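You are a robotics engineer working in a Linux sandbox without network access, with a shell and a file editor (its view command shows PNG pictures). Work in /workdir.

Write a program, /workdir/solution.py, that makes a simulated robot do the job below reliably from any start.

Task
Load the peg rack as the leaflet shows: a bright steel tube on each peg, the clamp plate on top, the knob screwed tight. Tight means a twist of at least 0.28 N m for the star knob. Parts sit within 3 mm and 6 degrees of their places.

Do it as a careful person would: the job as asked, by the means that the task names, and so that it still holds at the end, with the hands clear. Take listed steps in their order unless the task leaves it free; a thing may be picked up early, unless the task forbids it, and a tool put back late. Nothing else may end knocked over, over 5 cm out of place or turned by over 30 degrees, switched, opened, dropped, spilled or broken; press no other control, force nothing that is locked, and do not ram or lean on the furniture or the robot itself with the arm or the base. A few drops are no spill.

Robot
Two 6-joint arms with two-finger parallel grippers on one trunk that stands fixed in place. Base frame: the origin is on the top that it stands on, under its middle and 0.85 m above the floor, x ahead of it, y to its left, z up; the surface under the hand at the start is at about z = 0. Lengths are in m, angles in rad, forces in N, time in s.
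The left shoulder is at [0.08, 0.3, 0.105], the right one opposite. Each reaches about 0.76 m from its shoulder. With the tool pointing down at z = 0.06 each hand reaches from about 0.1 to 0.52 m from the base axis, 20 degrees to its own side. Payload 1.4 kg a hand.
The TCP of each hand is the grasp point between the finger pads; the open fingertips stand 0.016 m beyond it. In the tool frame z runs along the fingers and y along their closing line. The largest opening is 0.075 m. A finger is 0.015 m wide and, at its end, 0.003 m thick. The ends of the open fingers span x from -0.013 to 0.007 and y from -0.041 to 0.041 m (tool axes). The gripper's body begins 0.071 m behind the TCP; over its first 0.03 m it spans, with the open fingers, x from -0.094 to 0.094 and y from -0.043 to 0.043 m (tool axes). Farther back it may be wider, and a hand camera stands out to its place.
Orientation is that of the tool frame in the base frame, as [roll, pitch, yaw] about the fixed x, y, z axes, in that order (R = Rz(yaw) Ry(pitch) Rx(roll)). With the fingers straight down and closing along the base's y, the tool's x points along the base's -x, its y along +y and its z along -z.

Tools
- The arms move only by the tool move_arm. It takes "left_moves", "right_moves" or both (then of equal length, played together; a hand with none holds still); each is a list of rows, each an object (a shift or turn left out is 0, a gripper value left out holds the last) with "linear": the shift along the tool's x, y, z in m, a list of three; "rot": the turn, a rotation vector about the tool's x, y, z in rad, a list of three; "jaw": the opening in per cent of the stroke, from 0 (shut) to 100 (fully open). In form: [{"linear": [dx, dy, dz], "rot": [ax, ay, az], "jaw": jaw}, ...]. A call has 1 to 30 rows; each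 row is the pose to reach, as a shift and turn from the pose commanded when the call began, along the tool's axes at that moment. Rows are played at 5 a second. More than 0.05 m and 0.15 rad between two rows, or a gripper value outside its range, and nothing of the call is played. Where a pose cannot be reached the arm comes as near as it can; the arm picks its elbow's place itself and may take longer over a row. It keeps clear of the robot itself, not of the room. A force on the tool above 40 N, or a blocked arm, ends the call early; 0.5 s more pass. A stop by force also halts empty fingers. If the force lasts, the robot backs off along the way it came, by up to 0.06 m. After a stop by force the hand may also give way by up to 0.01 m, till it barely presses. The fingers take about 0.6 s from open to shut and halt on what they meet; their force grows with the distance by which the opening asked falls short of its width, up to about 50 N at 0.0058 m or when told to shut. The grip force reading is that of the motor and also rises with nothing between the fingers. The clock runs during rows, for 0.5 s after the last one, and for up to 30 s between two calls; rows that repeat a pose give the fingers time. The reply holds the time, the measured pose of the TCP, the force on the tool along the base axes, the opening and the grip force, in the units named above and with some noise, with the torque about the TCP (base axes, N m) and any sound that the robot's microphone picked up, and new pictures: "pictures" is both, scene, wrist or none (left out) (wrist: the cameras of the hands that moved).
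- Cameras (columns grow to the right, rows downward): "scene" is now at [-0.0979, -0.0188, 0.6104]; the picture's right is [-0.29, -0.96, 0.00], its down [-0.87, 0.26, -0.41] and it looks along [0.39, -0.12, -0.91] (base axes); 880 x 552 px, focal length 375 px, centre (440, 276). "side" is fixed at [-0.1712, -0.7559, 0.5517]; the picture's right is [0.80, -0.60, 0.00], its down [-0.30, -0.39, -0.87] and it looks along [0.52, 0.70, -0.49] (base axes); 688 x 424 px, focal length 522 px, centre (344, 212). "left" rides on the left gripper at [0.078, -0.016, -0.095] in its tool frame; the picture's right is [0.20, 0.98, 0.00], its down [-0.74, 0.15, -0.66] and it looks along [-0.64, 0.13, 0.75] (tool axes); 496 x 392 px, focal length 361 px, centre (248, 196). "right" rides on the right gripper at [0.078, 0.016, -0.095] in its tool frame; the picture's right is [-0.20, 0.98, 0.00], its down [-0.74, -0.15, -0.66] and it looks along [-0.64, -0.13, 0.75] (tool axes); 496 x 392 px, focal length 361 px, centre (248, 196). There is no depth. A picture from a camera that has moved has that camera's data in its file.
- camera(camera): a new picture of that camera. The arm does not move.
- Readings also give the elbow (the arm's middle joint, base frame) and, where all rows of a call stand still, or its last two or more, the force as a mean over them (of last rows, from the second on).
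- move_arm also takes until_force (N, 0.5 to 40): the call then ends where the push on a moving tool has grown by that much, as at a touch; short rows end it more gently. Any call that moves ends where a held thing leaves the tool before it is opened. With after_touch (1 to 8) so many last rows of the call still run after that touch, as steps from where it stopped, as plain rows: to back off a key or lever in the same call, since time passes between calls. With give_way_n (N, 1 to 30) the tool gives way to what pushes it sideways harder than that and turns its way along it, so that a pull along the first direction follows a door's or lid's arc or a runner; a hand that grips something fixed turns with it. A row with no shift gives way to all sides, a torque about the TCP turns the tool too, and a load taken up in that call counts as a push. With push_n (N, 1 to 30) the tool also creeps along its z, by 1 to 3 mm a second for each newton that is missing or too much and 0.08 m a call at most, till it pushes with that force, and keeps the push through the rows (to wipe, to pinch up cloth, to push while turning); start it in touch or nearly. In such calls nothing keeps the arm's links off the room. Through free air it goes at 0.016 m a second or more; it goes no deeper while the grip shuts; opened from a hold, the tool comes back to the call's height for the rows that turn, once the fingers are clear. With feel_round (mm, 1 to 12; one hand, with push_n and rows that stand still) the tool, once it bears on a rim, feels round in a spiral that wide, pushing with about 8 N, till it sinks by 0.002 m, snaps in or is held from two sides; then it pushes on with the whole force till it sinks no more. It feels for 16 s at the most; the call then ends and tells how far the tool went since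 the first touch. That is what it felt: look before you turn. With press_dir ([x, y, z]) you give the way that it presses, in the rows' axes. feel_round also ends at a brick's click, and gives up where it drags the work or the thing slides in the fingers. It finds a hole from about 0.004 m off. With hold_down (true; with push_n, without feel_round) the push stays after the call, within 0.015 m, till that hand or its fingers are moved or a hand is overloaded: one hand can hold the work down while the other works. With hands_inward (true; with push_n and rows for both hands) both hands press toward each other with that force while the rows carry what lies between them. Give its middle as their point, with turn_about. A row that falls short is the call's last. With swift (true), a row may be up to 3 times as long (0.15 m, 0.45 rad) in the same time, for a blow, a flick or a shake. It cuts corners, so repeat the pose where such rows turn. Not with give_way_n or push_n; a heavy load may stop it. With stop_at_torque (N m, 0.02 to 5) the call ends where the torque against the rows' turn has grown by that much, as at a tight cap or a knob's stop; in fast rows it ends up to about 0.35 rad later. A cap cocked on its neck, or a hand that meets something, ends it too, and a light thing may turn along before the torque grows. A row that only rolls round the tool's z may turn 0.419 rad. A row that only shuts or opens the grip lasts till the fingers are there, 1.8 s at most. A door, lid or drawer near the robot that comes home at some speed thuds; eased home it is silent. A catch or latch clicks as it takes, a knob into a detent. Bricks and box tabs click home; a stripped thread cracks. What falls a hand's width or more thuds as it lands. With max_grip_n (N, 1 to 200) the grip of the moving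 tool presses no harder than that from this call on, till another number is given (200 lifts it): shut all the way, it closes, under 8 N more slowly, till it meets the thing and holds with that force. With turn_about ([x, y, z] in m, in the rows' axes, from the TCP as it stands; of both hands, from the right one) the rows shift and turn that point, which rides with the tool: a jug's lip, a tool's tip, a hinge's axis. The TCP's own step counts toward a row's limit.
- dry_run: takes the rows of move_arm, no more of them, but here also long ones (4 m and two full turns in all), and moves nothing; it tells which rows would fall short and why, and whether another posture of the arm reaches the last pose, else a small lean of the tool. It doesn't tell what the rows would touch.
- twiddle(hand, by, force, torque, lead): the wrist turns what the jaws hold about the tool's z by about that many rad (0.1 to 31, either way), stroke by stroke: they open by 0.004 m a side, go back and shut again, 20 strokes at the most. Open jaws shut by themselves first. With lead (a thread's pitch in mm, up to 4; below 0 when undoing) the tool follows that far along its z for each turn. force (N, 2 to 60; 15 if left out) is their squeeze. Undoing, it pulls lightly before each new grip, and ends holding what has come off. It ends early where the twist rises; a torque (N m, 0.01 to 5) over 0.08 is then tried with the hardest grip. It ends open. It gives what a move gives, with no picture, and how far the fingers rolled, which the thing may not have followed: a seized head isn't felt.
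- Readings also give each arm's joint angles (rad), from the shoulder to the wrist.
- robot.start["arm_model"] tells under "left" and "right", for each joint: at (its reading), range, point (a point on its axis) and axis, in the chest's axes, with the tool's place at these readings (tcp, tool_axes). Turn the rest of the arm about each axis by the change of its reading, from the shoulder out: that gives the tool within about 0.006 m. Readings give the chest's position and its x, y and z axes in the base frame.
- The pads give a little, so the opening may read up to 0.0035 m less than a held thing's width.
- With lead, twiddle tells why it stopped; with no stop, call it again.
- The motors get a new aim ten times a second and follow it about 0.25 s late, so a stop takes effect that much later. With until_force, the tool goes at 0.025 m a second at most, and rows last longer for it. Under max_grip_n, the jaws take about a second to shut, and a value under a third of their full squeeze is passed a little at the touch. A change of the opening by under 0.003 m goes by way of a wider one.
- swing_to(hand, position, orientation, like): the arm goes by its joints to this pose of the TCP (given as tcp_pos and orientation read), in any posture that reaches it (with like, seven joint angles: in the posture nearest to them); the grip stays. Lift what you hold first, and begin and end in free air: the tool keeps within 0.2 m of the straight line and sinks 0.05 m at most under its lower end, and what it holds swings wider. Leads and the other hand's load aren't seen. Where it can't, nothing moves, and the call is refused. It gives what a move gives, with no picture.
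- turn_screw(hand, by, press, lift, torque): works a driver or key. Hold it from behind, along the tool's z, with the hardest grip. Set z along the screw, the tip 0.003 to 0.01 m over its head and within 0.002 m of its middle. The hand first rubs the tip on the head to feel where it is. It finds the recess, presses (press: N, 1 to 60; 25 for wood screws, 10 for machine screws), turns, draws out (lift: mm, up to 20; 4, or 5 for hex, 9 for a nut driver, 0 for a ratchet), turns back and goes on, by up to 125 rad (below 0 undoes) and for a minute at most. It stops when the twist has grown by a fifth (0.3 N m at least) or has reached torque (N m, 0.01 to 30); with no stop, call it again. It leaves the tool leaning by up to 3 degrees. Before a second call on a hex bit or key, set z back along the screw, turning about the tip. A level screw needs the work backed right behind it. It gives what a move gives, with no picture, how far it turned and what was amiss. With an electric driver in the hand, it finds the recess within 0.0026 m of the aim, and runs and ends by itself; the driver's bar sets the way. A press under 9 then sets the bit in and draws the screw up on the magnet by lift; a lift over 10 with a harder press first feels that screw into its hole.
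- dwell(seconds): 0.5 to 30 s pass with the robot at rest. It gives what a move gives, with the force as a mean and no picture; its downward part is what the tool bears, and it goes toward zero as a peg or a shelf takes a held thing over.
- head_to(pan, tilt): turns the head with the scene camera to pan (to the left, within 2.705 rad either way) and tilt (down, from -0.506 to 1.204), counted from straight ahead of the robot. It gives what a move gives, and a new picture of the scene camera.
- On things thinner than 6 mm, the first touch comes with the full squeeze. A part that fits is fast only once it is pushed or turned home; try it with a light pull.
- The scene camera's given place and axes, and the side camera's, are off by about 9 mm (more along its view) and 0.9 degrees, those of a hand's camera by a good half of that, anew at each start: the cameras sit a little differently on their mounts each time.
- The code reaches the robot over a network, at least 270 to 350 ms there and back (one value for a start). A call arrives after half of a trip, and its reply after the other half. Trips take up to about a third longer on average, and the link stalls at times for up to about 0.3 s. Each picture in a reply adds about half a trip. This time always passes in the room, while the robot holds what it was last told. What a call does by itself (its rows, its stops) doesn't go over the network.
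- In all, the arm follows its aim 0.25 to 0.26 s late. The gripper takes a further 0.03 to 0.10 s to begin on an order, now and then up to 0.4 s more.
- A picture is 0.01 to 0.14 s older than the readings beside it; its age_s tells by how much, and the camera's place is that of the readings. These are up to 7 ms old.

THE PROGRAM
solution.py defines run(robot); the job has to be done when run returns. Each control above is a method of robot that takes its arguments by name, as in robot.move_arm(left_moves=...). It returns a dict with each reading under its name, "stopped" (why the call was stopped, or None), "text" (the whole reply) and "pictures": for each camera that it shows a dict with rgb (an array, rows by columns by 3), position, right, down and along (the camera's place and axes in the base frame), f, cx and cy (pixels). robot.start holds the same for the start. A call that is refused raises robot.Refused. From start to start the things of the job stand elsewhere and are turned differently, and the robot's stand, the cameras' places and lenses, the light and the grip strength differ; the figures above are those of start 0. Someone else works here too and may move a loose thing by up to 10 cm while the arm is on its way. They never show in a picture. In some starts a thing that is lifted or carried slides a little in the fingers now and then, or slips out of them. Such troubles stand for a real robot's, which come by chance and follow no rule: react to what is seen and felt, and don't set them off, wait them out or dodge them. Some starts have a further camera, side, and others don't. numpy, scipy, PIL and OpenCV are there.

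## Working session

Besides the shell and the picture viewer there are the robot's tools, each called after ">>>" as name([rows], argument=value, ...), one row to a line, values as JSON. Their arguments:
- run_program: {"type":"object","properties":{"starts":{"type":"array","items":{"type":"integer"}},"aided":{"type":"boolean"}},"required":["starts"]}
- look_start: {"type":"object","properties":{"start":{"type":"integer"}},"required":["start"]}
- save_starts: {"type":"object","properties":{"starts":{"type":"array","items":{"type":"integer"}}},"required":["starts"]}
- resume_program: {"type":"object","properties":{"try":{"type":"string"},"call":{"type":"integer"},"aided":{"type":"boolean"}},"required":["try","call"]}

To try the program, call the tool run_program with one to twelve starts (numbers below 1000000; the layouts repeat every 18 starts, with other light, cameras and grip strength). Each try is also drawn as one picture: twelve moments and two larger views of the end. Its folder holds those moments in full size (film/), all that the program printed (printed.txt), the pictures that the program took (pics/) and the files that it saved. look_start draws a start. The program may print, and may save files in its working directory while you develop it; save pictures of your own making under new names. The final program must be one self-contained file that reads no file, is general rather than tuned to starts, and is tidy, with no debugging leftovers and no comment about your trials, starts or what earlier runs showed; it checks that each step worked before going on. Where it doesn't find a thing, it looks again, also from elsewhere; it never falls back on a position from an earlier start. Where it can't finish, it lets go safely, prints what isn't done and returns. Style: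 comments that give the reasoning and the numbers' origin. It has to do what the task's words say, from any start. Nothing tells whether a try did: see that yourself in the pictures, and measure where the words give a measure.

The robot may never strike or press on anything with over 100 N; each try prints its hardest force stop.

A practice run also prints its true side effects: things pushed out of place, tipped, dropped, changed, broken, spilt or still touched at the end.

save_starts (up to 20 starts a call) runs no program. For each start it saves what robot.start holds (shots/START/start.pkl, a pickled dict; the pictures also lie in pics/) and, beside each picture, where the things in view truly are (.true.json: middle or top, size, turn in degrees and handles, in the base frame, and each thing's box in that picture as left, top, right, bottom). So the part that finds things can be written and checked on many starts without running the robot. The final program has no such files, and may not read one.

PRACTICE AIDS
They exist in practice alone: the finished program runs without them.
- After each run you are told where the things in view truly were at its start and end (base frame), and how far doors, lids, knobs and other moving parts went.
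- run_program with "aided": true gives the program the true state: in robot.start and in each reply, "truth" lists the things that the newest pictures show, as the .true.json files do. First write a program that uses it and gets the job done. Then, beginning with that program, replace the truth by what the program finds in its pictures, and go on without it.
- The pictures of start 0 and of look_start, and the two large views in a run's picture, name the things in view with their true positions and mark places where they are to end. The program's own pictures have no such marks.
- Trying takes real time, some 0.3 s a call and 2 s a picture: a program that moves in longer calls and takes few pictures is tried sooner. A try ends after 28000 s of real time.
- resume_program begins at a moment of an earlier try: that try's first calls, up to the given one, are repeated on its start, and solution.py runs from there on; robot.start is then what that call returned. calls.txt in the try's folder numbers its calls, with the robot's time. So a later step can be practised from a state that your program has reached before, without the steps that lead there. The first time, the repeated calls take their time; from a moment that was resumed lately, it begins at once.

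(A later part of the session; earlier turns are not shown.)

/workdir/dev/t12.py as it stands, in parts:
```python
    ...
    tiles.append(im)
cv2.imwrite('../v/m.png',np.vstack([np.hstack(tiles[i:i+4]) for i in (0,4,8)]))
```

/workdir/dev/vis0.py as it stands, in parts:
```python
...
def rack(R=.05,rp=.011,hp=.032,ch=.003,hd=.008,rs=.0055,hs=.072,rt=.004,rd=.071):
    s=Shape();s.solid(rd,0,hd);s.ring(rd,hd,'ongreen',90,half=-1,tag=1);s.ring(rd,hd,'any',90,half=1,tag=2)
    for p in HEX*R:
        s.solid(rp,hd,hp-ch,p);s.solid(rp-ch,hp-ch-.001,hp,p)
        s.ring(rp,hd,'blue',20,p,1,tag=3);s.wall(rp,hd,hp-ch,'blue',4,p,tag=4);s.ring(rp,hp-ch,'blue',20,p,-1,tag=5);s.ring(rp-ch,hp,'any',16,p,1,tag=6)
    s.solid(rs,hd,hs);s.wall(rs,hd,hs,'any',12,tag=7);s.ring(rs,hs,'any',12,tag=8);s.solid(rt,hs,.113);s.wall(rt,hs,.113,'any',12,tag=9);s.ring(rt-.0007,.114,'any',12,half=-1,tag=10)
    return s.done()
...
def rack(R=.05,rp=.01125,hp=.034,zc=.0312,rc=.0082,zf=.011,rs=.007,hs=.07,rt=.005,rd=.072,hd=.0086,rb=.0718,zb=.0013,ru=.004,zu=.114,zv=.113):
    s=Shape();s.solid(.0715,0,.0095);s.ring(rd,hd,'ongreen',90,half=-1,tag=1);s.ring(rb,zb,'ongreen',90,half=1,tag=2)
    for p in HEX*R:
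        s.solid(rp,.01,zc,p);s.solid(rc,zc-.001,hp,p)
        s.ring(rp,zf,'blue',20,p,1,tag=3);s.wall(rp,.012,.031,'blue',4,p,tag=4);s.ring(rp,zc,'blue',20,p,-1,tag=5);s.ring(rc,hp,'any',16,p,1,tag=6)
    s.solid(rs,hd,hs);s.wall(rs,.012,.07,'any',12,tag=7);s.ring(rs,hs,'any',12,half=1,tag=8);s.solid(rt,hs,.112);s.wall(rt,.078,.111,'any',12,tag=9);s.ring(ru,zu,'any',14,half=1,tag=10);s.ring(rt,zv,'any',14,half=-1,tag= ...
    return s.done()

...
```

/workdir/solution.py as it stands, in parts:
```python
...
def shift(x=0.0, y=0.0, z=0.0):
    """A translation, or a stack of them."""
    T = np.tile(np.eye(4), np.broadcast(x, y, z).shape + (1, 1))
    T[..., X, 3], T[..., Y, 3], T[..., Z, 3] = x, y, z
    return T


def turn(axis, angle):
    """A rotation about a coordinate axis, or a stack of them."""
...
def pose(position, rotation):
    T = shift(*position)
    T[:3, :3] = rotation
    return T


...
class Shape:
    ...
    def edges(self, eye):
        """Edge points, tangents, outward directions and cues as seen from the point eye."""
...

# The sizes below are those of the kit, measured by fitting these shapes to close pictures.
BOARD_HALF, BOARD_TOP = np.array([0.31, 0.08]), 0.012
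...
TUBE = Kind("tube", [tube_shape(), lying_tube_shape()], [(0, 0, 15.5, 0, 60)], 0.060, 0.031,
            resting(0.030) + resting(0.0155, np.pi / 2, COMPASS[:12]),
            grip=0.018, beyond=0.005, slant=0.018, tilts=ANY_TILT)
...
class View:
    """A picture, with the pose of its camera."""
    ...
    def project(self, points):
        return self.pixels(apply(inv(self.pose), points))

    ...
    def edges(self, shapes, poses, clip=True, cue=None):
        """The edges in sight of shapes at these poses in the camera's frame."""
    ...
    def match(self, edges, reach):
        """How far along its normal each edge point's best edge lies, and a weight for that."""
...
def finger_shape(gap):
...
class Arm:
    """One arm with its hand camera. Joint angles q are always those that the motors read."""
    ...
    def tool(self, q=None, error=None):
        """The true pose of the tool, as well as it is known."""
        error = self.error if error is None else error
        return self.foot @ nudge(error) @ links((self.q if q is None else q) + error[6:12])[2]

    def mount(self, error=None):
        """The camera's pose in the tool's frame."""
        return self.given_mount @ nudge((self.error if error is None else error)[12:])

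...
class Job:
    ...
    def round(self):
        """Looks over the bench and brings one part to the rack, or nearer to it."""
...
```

View /workdir/v/m.png

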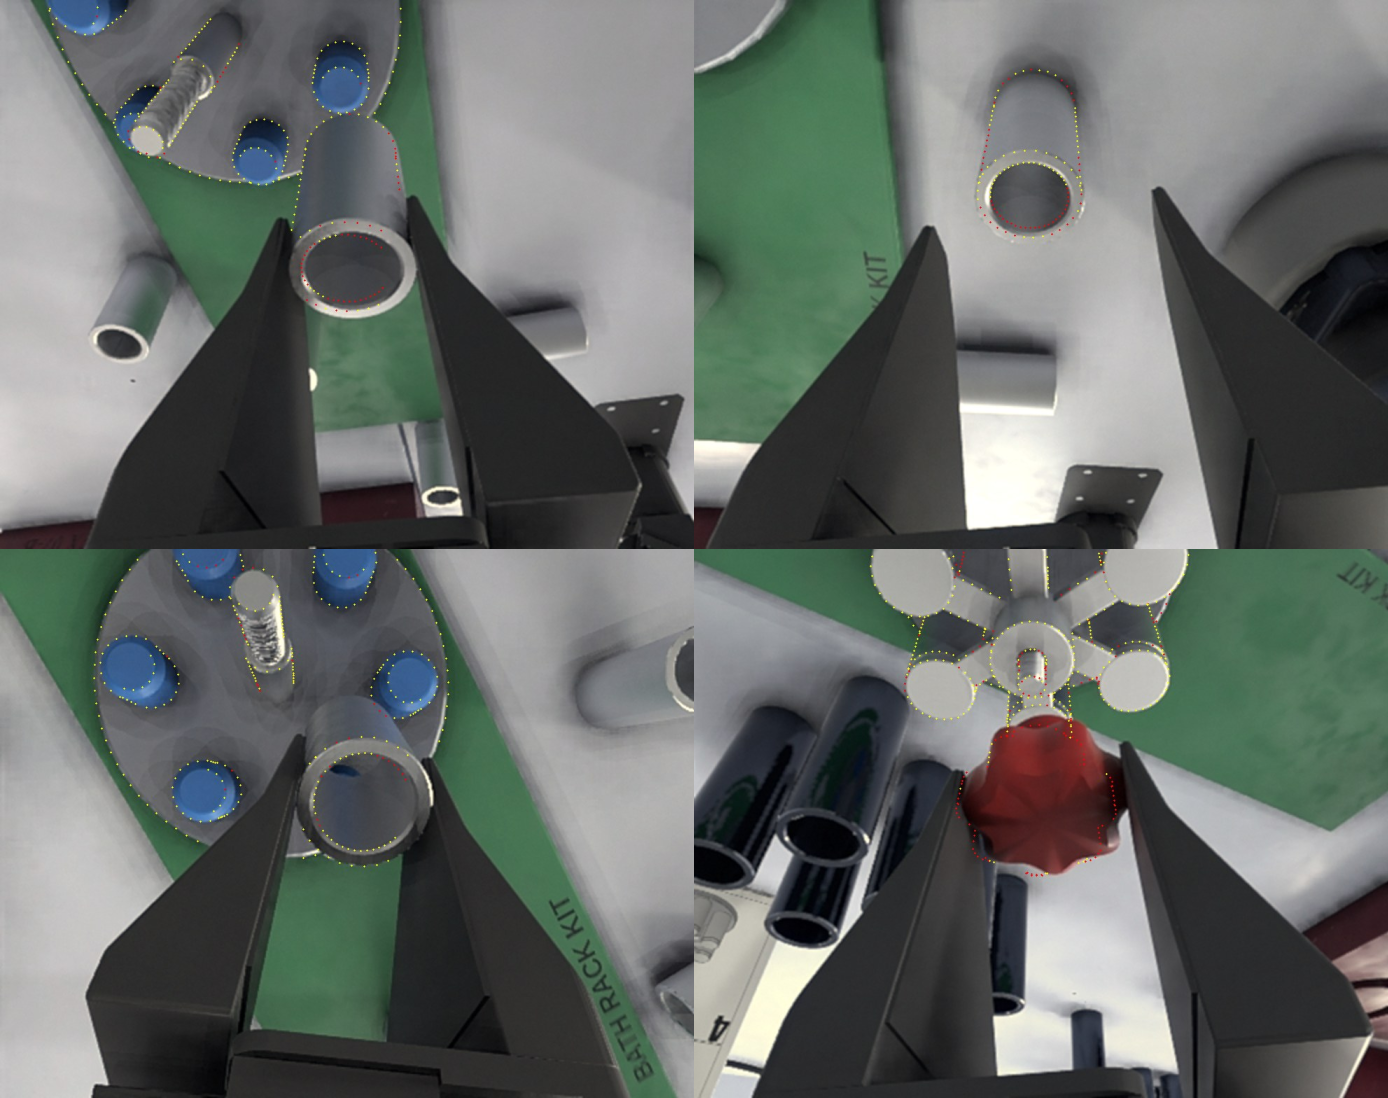

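```bash
cd /workdir/dev; export OMP_NUM_THREADS=1 OPENBLAS_NUM_THREADS=1; ls ../runs/024_start19/pics | head -8; cat > t14.py <<'E'
import sys,pickle,glob,numpy as np,cv2
sys.path.insert(0,'..')
import solution as S
from solution import *
S.log=lambda *a:print(*a)
class R: pass
tiles=[]
for s,hand in ((19,'right'),(20,'left'),(27,'right'),(28,'left'),(28,'right'),(21,'right')):
    r=R(); r.start=pickle.load(open(f'../shots/{s}/start.pkl','rb'))
    a=Arm(r,hand); v=View(r.start['pictures'][hand])
    im=cv2.resize(np.clip(v.image[...,::-1],0,255).astype(np.uint8),None,fx=2,fy=2,interpolation=cv2.INTER_CUBIC)
    im=(255*(im/255)**.6).astype(np.uint8)
    e=v.edges([finger_shape(a.gap)],[inv(a.mount())]); off,w=v.match(e,1)
    for p,g in zip(e.pixels,(w>.2)&(abs(off)<1)): cv2.circle(im,tuple(((p+.5)*2-.5).round().astype(int).tolist()),2,(0,255,255) if g else (0,0,255),-1)
    tiles.append(im[200:]); print(a.gap,v.focal,a.given_mount[:3,3])
cv2.imwrite('../v/m.png',cv2.resize(np.vstack([np.hstack(tiles[i:i+2]) for i in (0,2,4)]),None,fx=.75,fy=.75,interpolation=cv2.INTER_AREA))
E
rm -f ../v/m.png; python3 t14.py
```

```text
000_left.json
000_left.png
000_right.json
000_right.png
000_scene.json
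000_scene.png
000_side.json
000_side.png
mount right [  3.7   1.4 -13.8  -3.2   1.6   0.8] [95.] [136]
0.0749 360.8 [ 0.078  0.016 -0.095]
mount left [ 0.   2.9 15.   1.1  0.9 -3.5] [88.] [123]
0.0752 360.8 [ 0.078 -0.015 -0.095]
mount right [-0.6  1.9  5.2 -3.8 -1.5 -7.6] [84.] [131]
0.0749 360.8 [ 0.077  0.016 -0.095]
mount left [-3.4  3.3 -7.  -2.3 -1.2  1.3] [78.] [136]
0.075 360.8 [ 0.078 -0.015 -0.095]
mount right [  3.2   7.2 -13.4   2.    1.9  -1. ] [87.] [136]
0.0751 360.8 [ 0.078  0.016 -0.093]
mount right [-2.6  8.8  0.6 -4.5 -0.4  2.4] [131.] [131]
0.0752 360.8 [ 0.079  0.016 -0.093]
```

View /workdir/v/m.png

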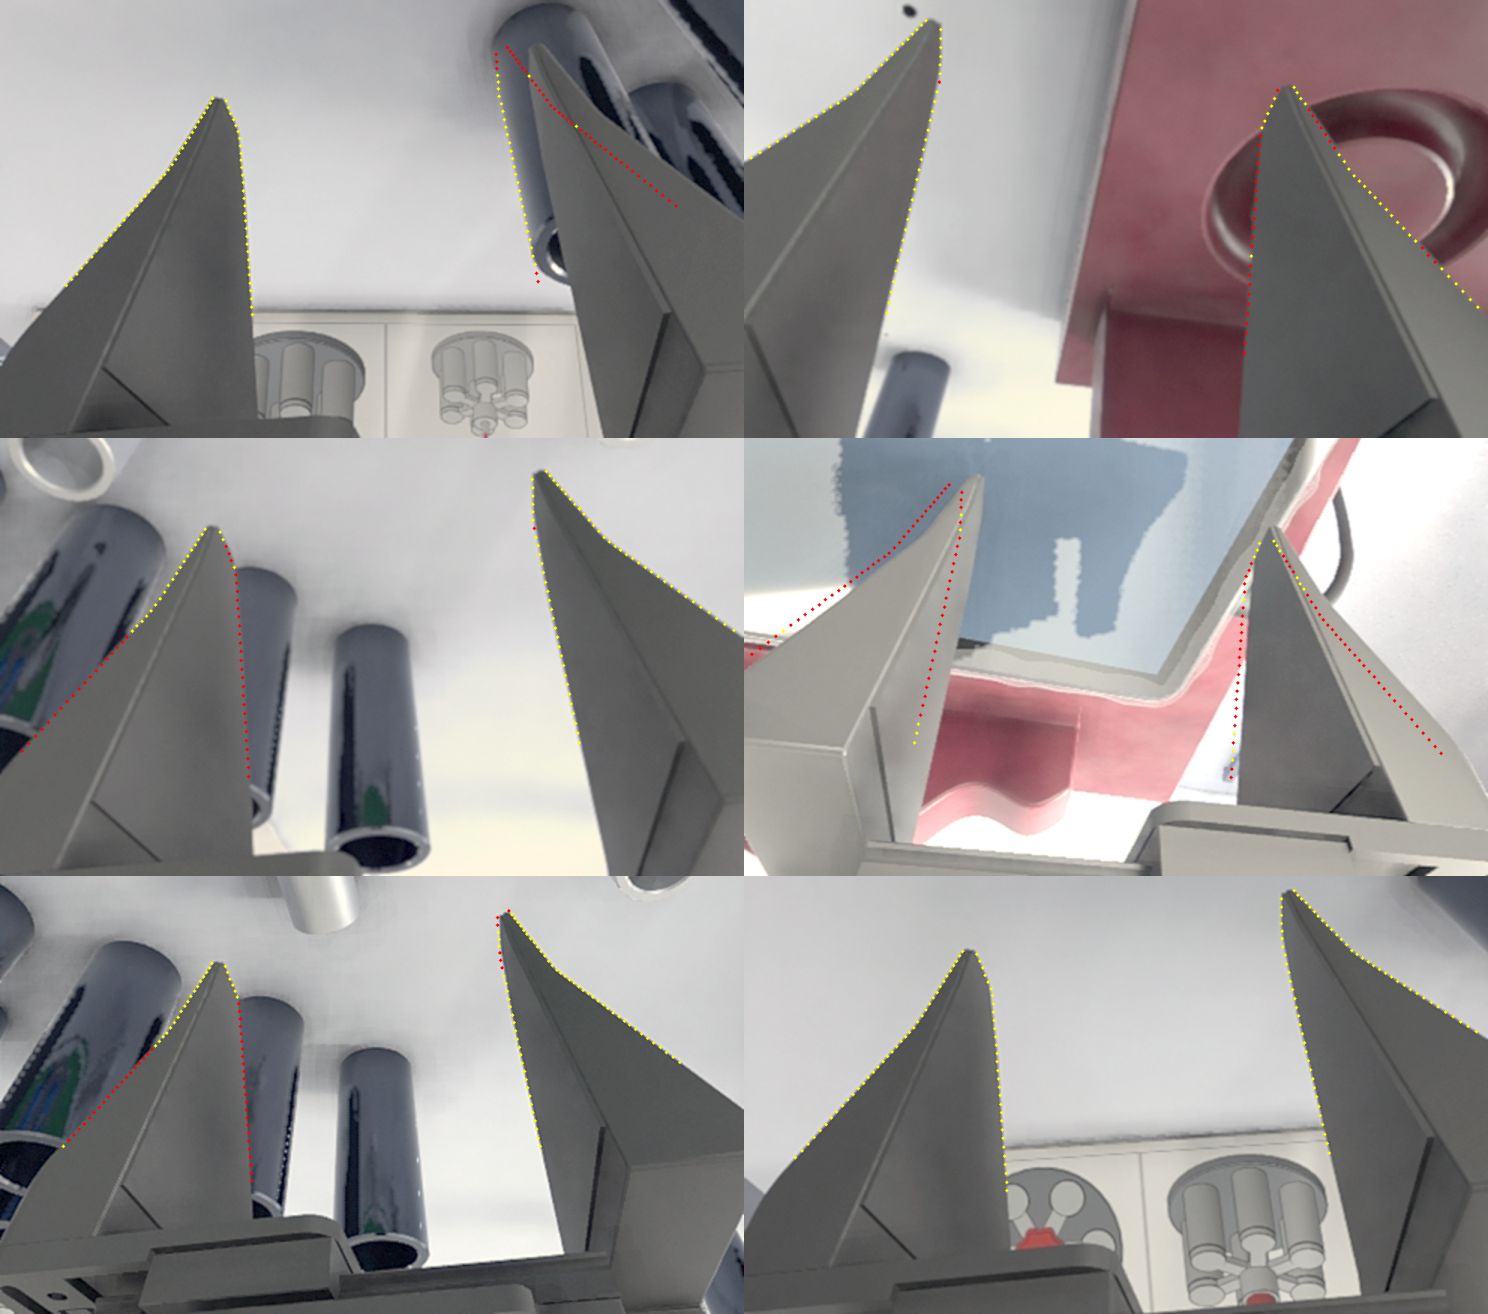

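```bash
cd /workdir; cat > dev/t15.py <<'E'
# est-true of held part for sights: t15.py run from to
import sys,pickle,glob,numpy as np
sys.path.insert(0,'/workdir')
from solution import *
np.set_printoptions(precision=1,suppress=True)
RK=[(.275,-.03),(.275,-.13),(.225,-.13),(.275,-.03),(.275,-.08),(.275,-.03),(.275,.17),(.225,.02),(.275,-.03),(.275,-.43),(.275,-.43),(.275,-.03),(.275,-.13),(.275,-.13),(.225,.07),(.275,-.08),(.275,-.03),(.275,-.03)]
d=sys.argv[1]; a,b=int(sys.argv[2]),int(sys.argv[3]); rk=np.r_[RK[int(d.split('start')[1])%18],.012]
for s in pickle.load(open(f'/workdir/runs/{d}/shots.pkl','rb')):
    if s['name']=='sight' and a<=s['call']<=b and s['extra'][4]:
        P=s['poses']; things=s['extra'][3]; rack=things[0][1]
        yaw=np.arctan2(rack[1,0],rack[0,0]); fix=shift(*rk)@turn(Z,np.round(yaw/(np.pi/2))*np.pi/2)
        camT=fix@inv(P[0]); est=camT@P[-1]
        t=min((t for t in s['truth'] if t['name'].endswith(s['extra'][4])),key=lambda t:norm(t['centre']-est[:3,3]))
        print(s['call'],'est-true',(est[:3,3]-t['centre'])*1000,'true',(t['centre']-rk)*1000,'tilt',t['tilt'],'est tilt',round(np.degrees(np.arccos(min(1,abs(est[2,2])))),1),'view',camT[:3,2]*10)
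E
python3 dev/t15.py 024_start19 40 98; dev/L 024_start19 3 | head -60 | cut -c1-170 | grep -v sight
```

```text
40 est-true [ 0.  -1.2  1.1] true [  2.  57. 101.] tilt 2 est tilt 2.0 view [ 1.5  4.  -9.1]
42 est-true [ 0.3  0.7 -0.3] true [ 0. 54. 66.] tilt 1 est tilt 3.0 view [ 1.5  3.8 -9.1]
48 est-true [ 1.4  1.7 -1.1] true [-3. 50. 77.] tilt 4 est tilt 0.8 view [ 1.   3.2 -9.4]
49 est-true [ 0.8  1.6 -1.2] true [-1. 49. 71.] tilt 4 est tilt 0.2 view [ 1.1  3.2 -9.4]
55 est-true [ 1.7  2.3 -1.3] true [ 0. 51. 74.] tilt 5 est tilt 1.6 view [ 0.8  3.1 -9.5]
56 est-true [ 2.8  4.  -2.6] true [-3. 47. 71.] tilt 6 est tilt 3.5 view [ 0.8  2.8 -9.6]
62 est-true [ 4.   5.8 -3.7] true [-3. 47. 76.] tilt 11 est tilt 3.1 view [ 0.1  2.3 -9.7]
64 est-true [ 5.1  7.7 -4.4] true [-6. 44. 73.] tilt 14 est tilt 3.5 view [-0.1  1.8 -9.8]
68 est-true [ 4.7  6.2 -5.3] true [-8. 43. 80.] tilt 20 est tilt 1.8 view [-0.8  1.2 -9.9]
70 est-true [ 5.1  6.7 -5. ] true [-7. 43. 72.] tilt 19 est tilt 0.6 view [-0.5  1.3 -9.9]
76 est-true [ 5.6  7.1 -5.7] true [-8. 45. 80.] tilt 18 est tilt 0.4 view [-0.5  1.3 -9.9]
78 est-true [ 5.3  6.6 -5.5] true [-6. 44. 77.] tilt 18 est tilt 0.3 view [-0.4  1.3 -9.9]
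84 est-true [ 4.8  7.  -6.5] true [-2. 46. 74.] tilt 18 est tilt 1.2 view [-0.6  1.4 -9.9]
86 est-true [ 4.6  6.9 -6.1] true [-2. 45. 75.] tilt 17 est tilt 0.3 view [-0.4  1.3 -9.9]
91 est-true [ 5.1  6.6 -5.7] true [-11.  40.  83.] tilt 20 est tilt 1.9 view [-0.7  1.1 -9.9]
92 est-true [ 4.5  6.8 -5.7] true [-5. 43. 77.] tilt 18 est tilt 0.6 view [-0.4  1.2 -9.9]
105 383 PLAN tube left [0.385 0.008 0.029] [0. 0. 1.] -> True [ 0.237 -0.103 0.052] [0. 0. 1.] (0.31, 0.27, 0.02, 18) [-0.99 0.56 1.28 1.27 -0.3 1.59] [-1.38 0.52 1.29 1.
107 416 again True [(0.86, array([-4. , 0.7, 1.4]), array([ 0. , -0.01, 1. ]))]
107 416 replan (0.34, 0.3, 0.02, 18) [-1. -2. 15. 5. 3. 5.]
108 419 again True [(0.81, array([2.5, 0.6, 0.1]), array([ 0. , -0.01, 1. ]))]
108 419 replan (0.52, 0.48, 0.02, 18) [3. 1. 1. 0. 5. 1.]
112 427 grip 0.0312 54.9
120 451 over [-0.2 0.2 0.9]
121 453 down 0.012 0.0155 [ 2.1 0.1 -12.5] [-1.0, -2.3, 1.3]
122 455 down -0.004 0.0023 [ 2.1 0.7 -25.7] [-0.5, -2.8, 3.8]
124 459 seated [-0.1 0.3 1.2]
127 472 rack [-0.4 0. 2.4] 0.92
127 472 PLAN tube right [ 0.14 -0.056 0.03 ] [ 0. -0. 1.] -> True [ 0.281 -0.178 0.052] [0. 0. 1.] (0.31, 0.26, 0.02, 0) [ 1.11 -0.2 2.03 1.25 -0.08 1.85] [ 0.28 -0.21 1.
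129 506 again True [(0.6, array([ 0.5, 19.9, 0. ]), array([0. , 0.01, 1. ]))]
129 506 replan (0.66, 0.61, 0.02, 0) [12. 14. 16. 8. -4. 8.]
131 512 again True [(0.75, array([ 1.3, -3. , 0.6]), array([0.01, 0.02, 1. ]))]
131 512 replan (0.59, 0.53, 0.02, 0) [-3. -2. -0. 13. -5. -4.]
134 518 grip 0.0316 55.1
136 526 SETBACK the right camera does not make out both rack and tube
143 554 rack [-0.5 0. 2.6] 0.9
143 554 PLAN tube left [0.297 0.038 0.042] [-0. 0. 1.] -> True [ 0.281 -0.178 0.052] [0. 0. 1.] (0.46, 0.32, 0.07, 35) [-1.3 0.39 1.66 1.25 -0.58 1.23] [-1.4 0.87 0.85 1.
145 580 again True [(0.97, array([-3.5, -0.9, 1.5]), array([ 0. , -0.01, 1. ]))]
145 580 replan (0.58, 0.45, 0.07, 35) [-1. 1. 14. 7. 5. 3.]
146 583 again True [(0.97, array([ 2. , 1.3, -0.8]), array([ 0. , -0.01, 1. ]))]
146 583 replan (0.68, 0.55, 0.07, 35) [ 2. -0. 2. -1. 6. 8.]
150 592 grip 0.0312 55.1
158 618 over [-0.3 -0.7 1.4]
159 619 down 0.012 0.0144 [ 2. 1.4 -13.6] [0.5, -12.4, 0.1]
160 621 down -0.004 0.0036 [ 2.1 1.7 -24.4] [0.3, -3.2, 1.4]
162 625 seated [-0.2 -0. 0.4]
165 638 rack [-0.8 -0.1 -6.1] 0.92
165 638 PLAN tube left [0.418 0.145 0.029] [0. 0. 1.] -> True [ 0.237 -0.153 0.052] [0. 0. 1.] (0.5, 0.27, 0.18, 18) [-0.69 0.5 1.39 1.31 -0.3 1.35] [-1.39 0.66 1.07 1.29
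167 676 again True [(0.78, array([-5.5, -1.6, 2.1]), array([-0., -0., 1.]))]
167 676 replan (0.58, 0.35, 0.18, 18) [-3. -3. 16. 1. 6. 5.]
170 683 again True [(0.76, array([ 2.4, 1.8, -0.2]), array([-0., -0., 1.]))]
170 683 replan (0.72, 0.49, 0.18, 18) [ 2. 1. 0. -0. 2. 2.]
173 689 grip 0.0311 54.9
181 714 over [-1. -0.4 -2.9]
182 716 down 0.012 0.0174 [ -0.1 -0.3 -10.6] [1.3, -9.7, 0.9]
183 718 down -0.004 0.0001 [ -0.8 -0.2 -27.9] [0.4, -4.8, 3.9]
185 722 seated [ 0.1 -0.3 0.1]
188 736 rack [-0.9 -0.2 -3.9] 0.93
188 736 PLAN tube left [ 0.144 -0.048 0.03 ] [ 0. -0. 1.] -> True [ 0.28 -0.078 0.052] [0. 0. 1.] (0.7, 0.27, 0.37, -18) [-1.27 0.21 1.65 1.1 0.27 0.93] [-1.04 0.52 1.2 1
190 766 again True [(0.8, array([-0.4, -0.4, -0.7]), array([ 0.01, -0. , 1. ]))]
190 766 replan (0.74, 0.31, 0.37, -18) [ -1. 2. 16. -0. -11. -0.]
191 769 again True [(0.79, array([ 0.1, -1.5, 0.3]), array([0.01, 0. , 1. ]))]
191 769 replan (0.93, 0.5, 0.37, -18) [-0. 0. 1. 2. 2. -3.]
194 776 grip 0.0314 54.5
```

```bash
cd /workdir; cat > dev/t16.py <<'E'
import sys,pickle,glob,numpy as np
sys.path.insert(0,'/workdir')
from solution import *
np.set_printoptions(precision=1,suppress=True)
RK=[(.275,-.03),(.275,-.13),(.225,-.13),(.275,-.03),(.275,-.08),(.275,-.03),(.275,.17),(.225,.02),(.275,-.03),(.275,-.43),(.275,-.43),(.275,-.03),(.275,-.13),(.275,-.13),(.225,.07),(.275,-.08),(.275,-.03),(.275,-.03)]
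rows=[]
for d in sorted(glob.glob('/workdir/runs/02[34]*')):
    rk=np.r_[RK[int(d.split('start')[1])%18],.012]; first=None;n=0
    S=pickle.load(open(f'{d}/shots.pkl','rb'))
    for k,s in enumerate(S):
        if s['name']=='again': first=None
        if s['name']=='sight' and s['extra'][4]=='tube' and s['extra'][6]:
            if k+1<len(S) and S[k+1]['call']==s['call']: continue
            if first is None: first=s['extra'][5]; n=0; gid=s['call']
            P=s['poses']; things=s['extra'][3]; rack=things[0][1]
            yaw=np.arctan2(rack[1,0],rack[0,0]); fix=shift(*rk)@turn(Z,np.round(yaw/(np.pi/2))*np.pi/2)
            camT=fix@inv(P[0]); est=camT@P[-1]; tool=camT@inv(s['extra'][0]); pri=tool@first
            t=min((t for t in s['truth'] if t['name']=='bright tube'),key=lambda t:norm(t['centre']-est[:3,3]))
            x=np.cross(tool[:3,1],[0,0,-1]);x/=norm(x);R=np.c_[x,tool[:3,1],[0,0,1]]
            tilt=round(np.degrees(np.arctan2(first[0,2],-first[2,2])))
            rows.append(dict(d=d[14:],call=s['call'],n=n,gid=gid,tilt=tilt,ep=(pri[:3,3]-t['centre'])@R*1000,ee=(est[:3,3]-t['centre'])@R*1000,tt=t['tilt'],pt=np.degrees(np.arccos(min(1,pri[2,2]))),et=np.degrees(np.arccos(min(1,est[2,2]))),s=s,first=first,camT=camT,true=np.array(t['centre'])));n+=1
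pickle.dump(rows,open('/workdir/dev/tubedata.pkl','wb'))
for r in sorted(rows,key=lambda r:round(r['tilt']/17)):
    if r['n']==1: print(r['d'][4:],r['call'],r['tilt'],'pick',r['ep'],'%.0f'%r['pt'],'est',r['ee'],'%.0f'%r['et'],'true tilt',r['tt'])
E
python3 dev/t16.py | sed 's/  */ /g'
```

```text
start0 133 -18 pick [ 0. -0.4 3.1] 1 est [ 0.8 -0.8 0.9] 1 true tilt 1
start0 203 -18 pick [0.7 0. 1.1] 2 est [2.2 0.3 1.8] 1 true tilt 178
start5 86 -18 pick [0.4 0.2 0.7] 1 est [ 1.3 -0. 1.4] 1 true tilt 1
start5 125 -18 pick [1.2 0.6 0.2] 2 est [0.9 0.3 0.9] 2 true tilt 2
start8 62 -18 pick [ 0.5 -0.4 0.7] 2 est [ 2.5 -0. 2.5] 1 true tilt 2
start8 122 -18 pick [1. 0.4 0.1] 1 est [2.5 0.8 2.2] 0 true tilt 2
start18 120 -18 pick [-0.5 0. 4. ] 0 est [ 2. -0.3 3.1] 1 true tilt 2
start18 194 -19 pick [ 1.4 -0.4 -0.4] 2 est [ 2.5 -0.2 2.3] 1 true tilt 178
start19 198 -18 pick [-1.3 0.4 0.8] 2 est [ 1.2 -0.1 2.2] 1 true tilt 2
start19 219 -18 pick [ 0.1 -0.3 0.8] 1 est [ 0.8 -0.5 1.4] 1 true tilt 1
start19 274 -18 pick [-3.3 -5.7 -0.4] 1 est [0.9 0.1 1.3] 1 true tilt 1
start20 62 -18 pick [ 0.9 -0.6 -0.7] 2 est [ 1.9 -0.2 1.6] 1 true tilt 1
start21 118 -18 pick [1.5 0.5 1.6] 2 est [1.2 0.5 1.5] 1 true tilt 1
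start21 245 -18 pick [2.6 0.5 1.2] 1 est [1.8 0.2 1.2] 1 true tilt 2
start22 90 -18 pick [0.7 0.4 1.3] 1 est [1.5 0.2 1.4] 0 true tilt 1
start22 167 -18 pick [ 0.5 -0.5 0.4] 1 est [ 0.7 -0.3 0.9] 1 true tilt 2
start32 92 -18 pick [ 0.6 -0.1 3.7] 2 est [2.3 0.3 2.5] 1 true tilt 2
start0 22 0 pick [ 0.6 -0.1 0.5] 1 est [ 1.1 -0. 1.5] 1 true tilt 0
start0 59 0 pick [1.8 0.5 1.7] 0 est [ 3.1 -0. 5.3] 1 true tilt 0
start0 115 0 pick [ 2.3 -0.1 1.7] 0 est [ 1.4 -0.2 1.1] 0 true tilt 0
start5 19 0 pick [ 0.1 0.5 -0.8] 1 est [2.2 1. 3.6] 0 true tilt 1
start5 44 0 pick [-0. 0. 0.2] 1 est [2.2 0.6 4.1] 0 true tilt 1
start5 67 0 pick [0.3 0.5 0.4] 1 est [2.3 0. 3.7] 1 true tilt 1
start8 21 0 pick [-0.4 0.4 1.3] 1 est [0.4 0.2 1.1] 0 true tilt 1
start8 40 0 pick [ 0.3 0.4 -0.3] 1 est [ 2. -0.1 2.9] 1 true tilt 1
start18 22 0 pick [1.3 0.2 1.7] 1 est [0.8 0.4 2. ] 1 true tilt 1
start18 50 0 pick [1.3 0.3 0.8] 1 est [2.8 0.9 4. ] 0 true tilt 2
start18 72 0 pick [ 0.4 -0.1 1.2] 0 est [ 0.1 -0.3 0.7] 1 true tilt 1
start18 91 0 pick [ 0.3 -0. 0.3] 1 est [ 0.6 -0.1 -0. ] 0 true tilt 0
start20 22 0 pick [ 0.3 -0. 0.6] 1 est [0.4 0.2 0.5] 0 true tilt 0
start20 40 0 pick [ 0.8 -0.3 1.8] 0 est [1.4 0.2 2.2] 0 true tilt 0
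start21 20 0 pick [-1.4 -0.2 1.6] 1 est [ 2.3 -0.4 4.6] 1 true tilt 1
start21 41 0 pick [0.6 0.1 1.5] 1 est [1.1 0. 1.4] 0 true tilt 0
start21 79 0 pick [ 0.3 -0.3 4.6] 1 est [ 0.6 -0.5 0.6] 1 true tilt 1
start22 24 0 pick [0.4 0.4 1.7] 1 est [2.4 0.2 4. ] 0 true tilt 0
start22 48 0 pick [-1.1 -0.3 2.4] 1 est [ 0.7 -0.4 0.9] 1 true tilt 1
start22 72 0 pick [ 0.5 -0.5 1.1] 1 est [ 0.6 -0.5 0.4] 1 true tilt 0
start25 21 0 pick [ 0.7 0.2 -0.1] 3 est [4.1 0.9 5.4] 1 true tilt 4
start25 89 0 pick [ 0.6 -0.7 1.1] 0 est [ 1.3 -0.8 1.6] 0 true tilt 0
start25 109 0 pick [ 2.1 -1.1 2.5] 1 est [ 1.6 -1.2 2.2] 1 true tilt 1
start25 128 0 pick [-0.3 0.1 0.4] 0 est [ 0.6 -0. 1.9] 0 true tilt 0
start27 22 0 pick [ 0.7 -0.3 0.8] 0 est [1. 0.2 0.8] 0 true tilt 1
start27 38 0 pick [-0.6 -0.3 -0.1] 2 est [1.1 0.1 1.8] 1 true tilt 1
start27 58 0 pick [-1.8 -0.4 -0.6] 2 est [ 0.6 -0.2 0.8] 0 true tilt 0
start27 77 0 pick [ 1.2 0.4 -0.1] 2 est [2.7 1. 3.8] 0 true tilt 1
start28 20 0 pick [ 0.4 0. -0.1] 0 est [0.8 0.5 1. ] 0 true tilt 0
start28 40 0 pick [-2. -0.1 -1.4] 1 est [0.7 0.3 1. ] 0 true tilt 0
start28 59 0 pick [-0.3 0. -2. ] 1 est [1.4 0.5 0.8] 0 true tilt 0
start28 78 0 pick [-0.7 -0.7 -0.4] 1 est [ 0.3 -0.4 1.3] 0 true tilt 1
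start29 23 0 pick [-1.7 -0.5 1.1] 1 est [ 2.4 -0.6 4.2] 1 true tilt 0
start29 44 0 pick [ 1. -0.1 1.2] 2 est [-0.5 -0.1 -0.9] 0 true tilt 1
start29 62 0 pick [0.4 0.5 0.1] 2 est [ 0.4 0.3 -0.3] 2 true tilt 2
start31 176 0 pick [-0.1 0.3 -0.5] 0 est [0.9 0.9 1.6] 0 true tilt 0
start32 26 0 pick [-1.5 0.2 1.5] 3 est [ 3.2 -0.7 5.8] 1 true tilt 3
start32 43 0 pick [-1.2 0.2 -1.1] 1 est [0.2 0.3 0.2] 1 true tilt 0
start32 67 0 pick [-0.1 0.3 0.4] 0 est [0.6 0.2 0.6] 1 true tilt 1
start34 22 0 pick [ 0.1 -0.1 0.7] 0 est [0.7 0. 0.9] 0 true tilt 1
start34 49 0 pick [2.1 0.4 1.4] 1 est [ 2.3 -0.2 4.2] 1 true tilt 1
start34 70 0 pick [ 0.5 -0.2 0.6] 1 est [ 2.4 -1. 4.1] 0 true tilt 1
start34 88 0 pick [ 0.8 -0.2 1.4] 1 est [ 0.6 -0.4 0.9] 0 true tilt 0
start34 144 0 pick [ 2.1 -0.4 0.8] 1 est [ 1.5 -0.3 1.4] 0 true tilt 0
start0 151 18 pick [-0.5 -0.7 1.9] 1 est [-0.1 -0.9 1. ] 0 true tilt 0
start5 105 18 pick [-0. 0.3 1. ] 1 est [0.3 0.2 0.9] 1 true tilt 1
start8 81 18 pick [0.4 0.2 0.3] 1 est [ 0.8 -0. 0.6] 1 true tilt 1
start8 100 18 pick [ 0.1 0.1 -0.2] 1 est [ 1.3 -0.2 -0.2] 1 true tilt 0
start19 42 18 pick [ 1.2 0.2 -0. ] 1 est [-0.7 0.2 -0.3] 3 true tilt 1
start19 116 18 pick [-0.4 1. 2.6] 0 est [0.3 0.7 2.2] 0 true tilt 1
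start19 177 18 pick [ 1.1 -0.6 0.6] 1 est [ 1.4 -0.9 1.1] 1 true tilt 1
start20 97 18 pick [ 1.8 -0. 2.3] 1 est [-1. 0.1 0.1] 3 true tilt 0
start21 174 18 pick [0.1 0.7 0.4] 1 est [0.4 0.9 0. ] 1 true tilt 1
start25 147 18 pick [-1. -0.8 0.4] 0 est [ 1. -1. 2.6] 1 true tilt 0
start25 203 18 pick [ 0.2 0.1 -0.5] 2 est [1.4 0.3 1. ] 2 true tilt 2
start27 98 18 pick [0.4 0.1 1.5] 1 est [0.7 0.3 1.6] 1 true tilt 1
start28 145 18 pick [0.7 0.8 0.7] 1 est [1.1 1.1 1.3] 1 true tilt 179
start29 137 18 pick [ 1.1 -0.3 2.7] 1 est [ 0.7 -0.4 1.1] 1 true tilt 179
start31 21 18 pick [ 0.3 0.1 -0.2] 1 est [0.5 0.2 1.1] 1 true tilt 1
start31 40 18 pick [-0.6 -0.8 0.7] 1 est [ 0.3 -0.7 0.5] 1 true tilt 1
start31 121 19 pick [0.6 0.1 1.1] 0 est [0.7 0.5 1.9] 0 true tilt 0
start32 111 18 pick [0.5 0. 0.8] 1 est [ 0.3 -0.1 0.7] 1 true tilt 1
start19 154 35 pick [-0.5 0.3 1.2] 1 est [-0.1 0.2 0.4] 1 true tilt 1
start20 171 35 pick [ 0.5 -0.6 -0.4] 1 est [ 1.6 -0.4 0.3] 3 true tilt 0
start22 113 35 pick [-0.1 0.2 1.6] 1 est [ 0.5 -0. 4.5] 0 true tilt 1
start29 91 35 pick [ 0.3 -0.7 -0.1] 1 est [-0.7 -0.5 1.2] 2 true tilt 1
start31 61 35 pick [-0.4 -0.3 1.5] 1 est [ 0.6 -0.6 6.2] 1 true tilt 1
start31 94 35 pick [ 0.2 -0.4 0.1] 1 est [ 0.4 -0.3 1.6] 1 true tilt 0
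```

```bash
cd /workdir/dev; cat > t17.py <<'E'
import sys,pickle,glob,numpy as np,cv2
sys.path.insert(0,'..')
from solution import *
D=pickle.load(open('tubedata.pkl','rb'))
tiles=[]
for key in [('start0',59),('start5',19),('start25',21),('start32',26),('start31',61),('start22',113),('start8',62),('start20',97),('start18',91),('start20',22),('start29',44),('start19',42)]:
    d=[r for r in D if (r['d'][4:],r['call'])==key][0]; s=d['s']; v=View(s['pic']); v.pose=d['camT']
    c=v.project(d['true'][None]+[0,0,.012])[0]; k=.036*v.focal/norm(d['true']+[0,0,.02]-v.pose[:3,3])
    M=np.array([[k/170,0,c[0]-k],[0,k/170,c[1]-k]])
    im=cv2.warpAffine(s['pic']['rgb'][...,::-1].copy(),M,(340,340),flags=cv2.INTER_CUBIC|cv2.WARP_INVERSE_MAP)
    e=v.edges([TUBE.shapes[0]],[s['poses'][-1]]); off,w=v.match(e,1)
    for q,g in zip(e.pixels,(w>.2)&(abs(off)<1)): cv2.circle(im,tuple(((q-c+k)*170/k).round().astype(int).tolist()),1,(0,255,255) if g else (0,0,255),-1)
    tiles.append(im)
cv2.imwrite('../v/m.png',np.vstack([np.hstack(tiles[i:i+4]) for i in (0,4,8)]))
E
rm -f ../v/m.png; python3 t17.py
```

```text
(no output)
```

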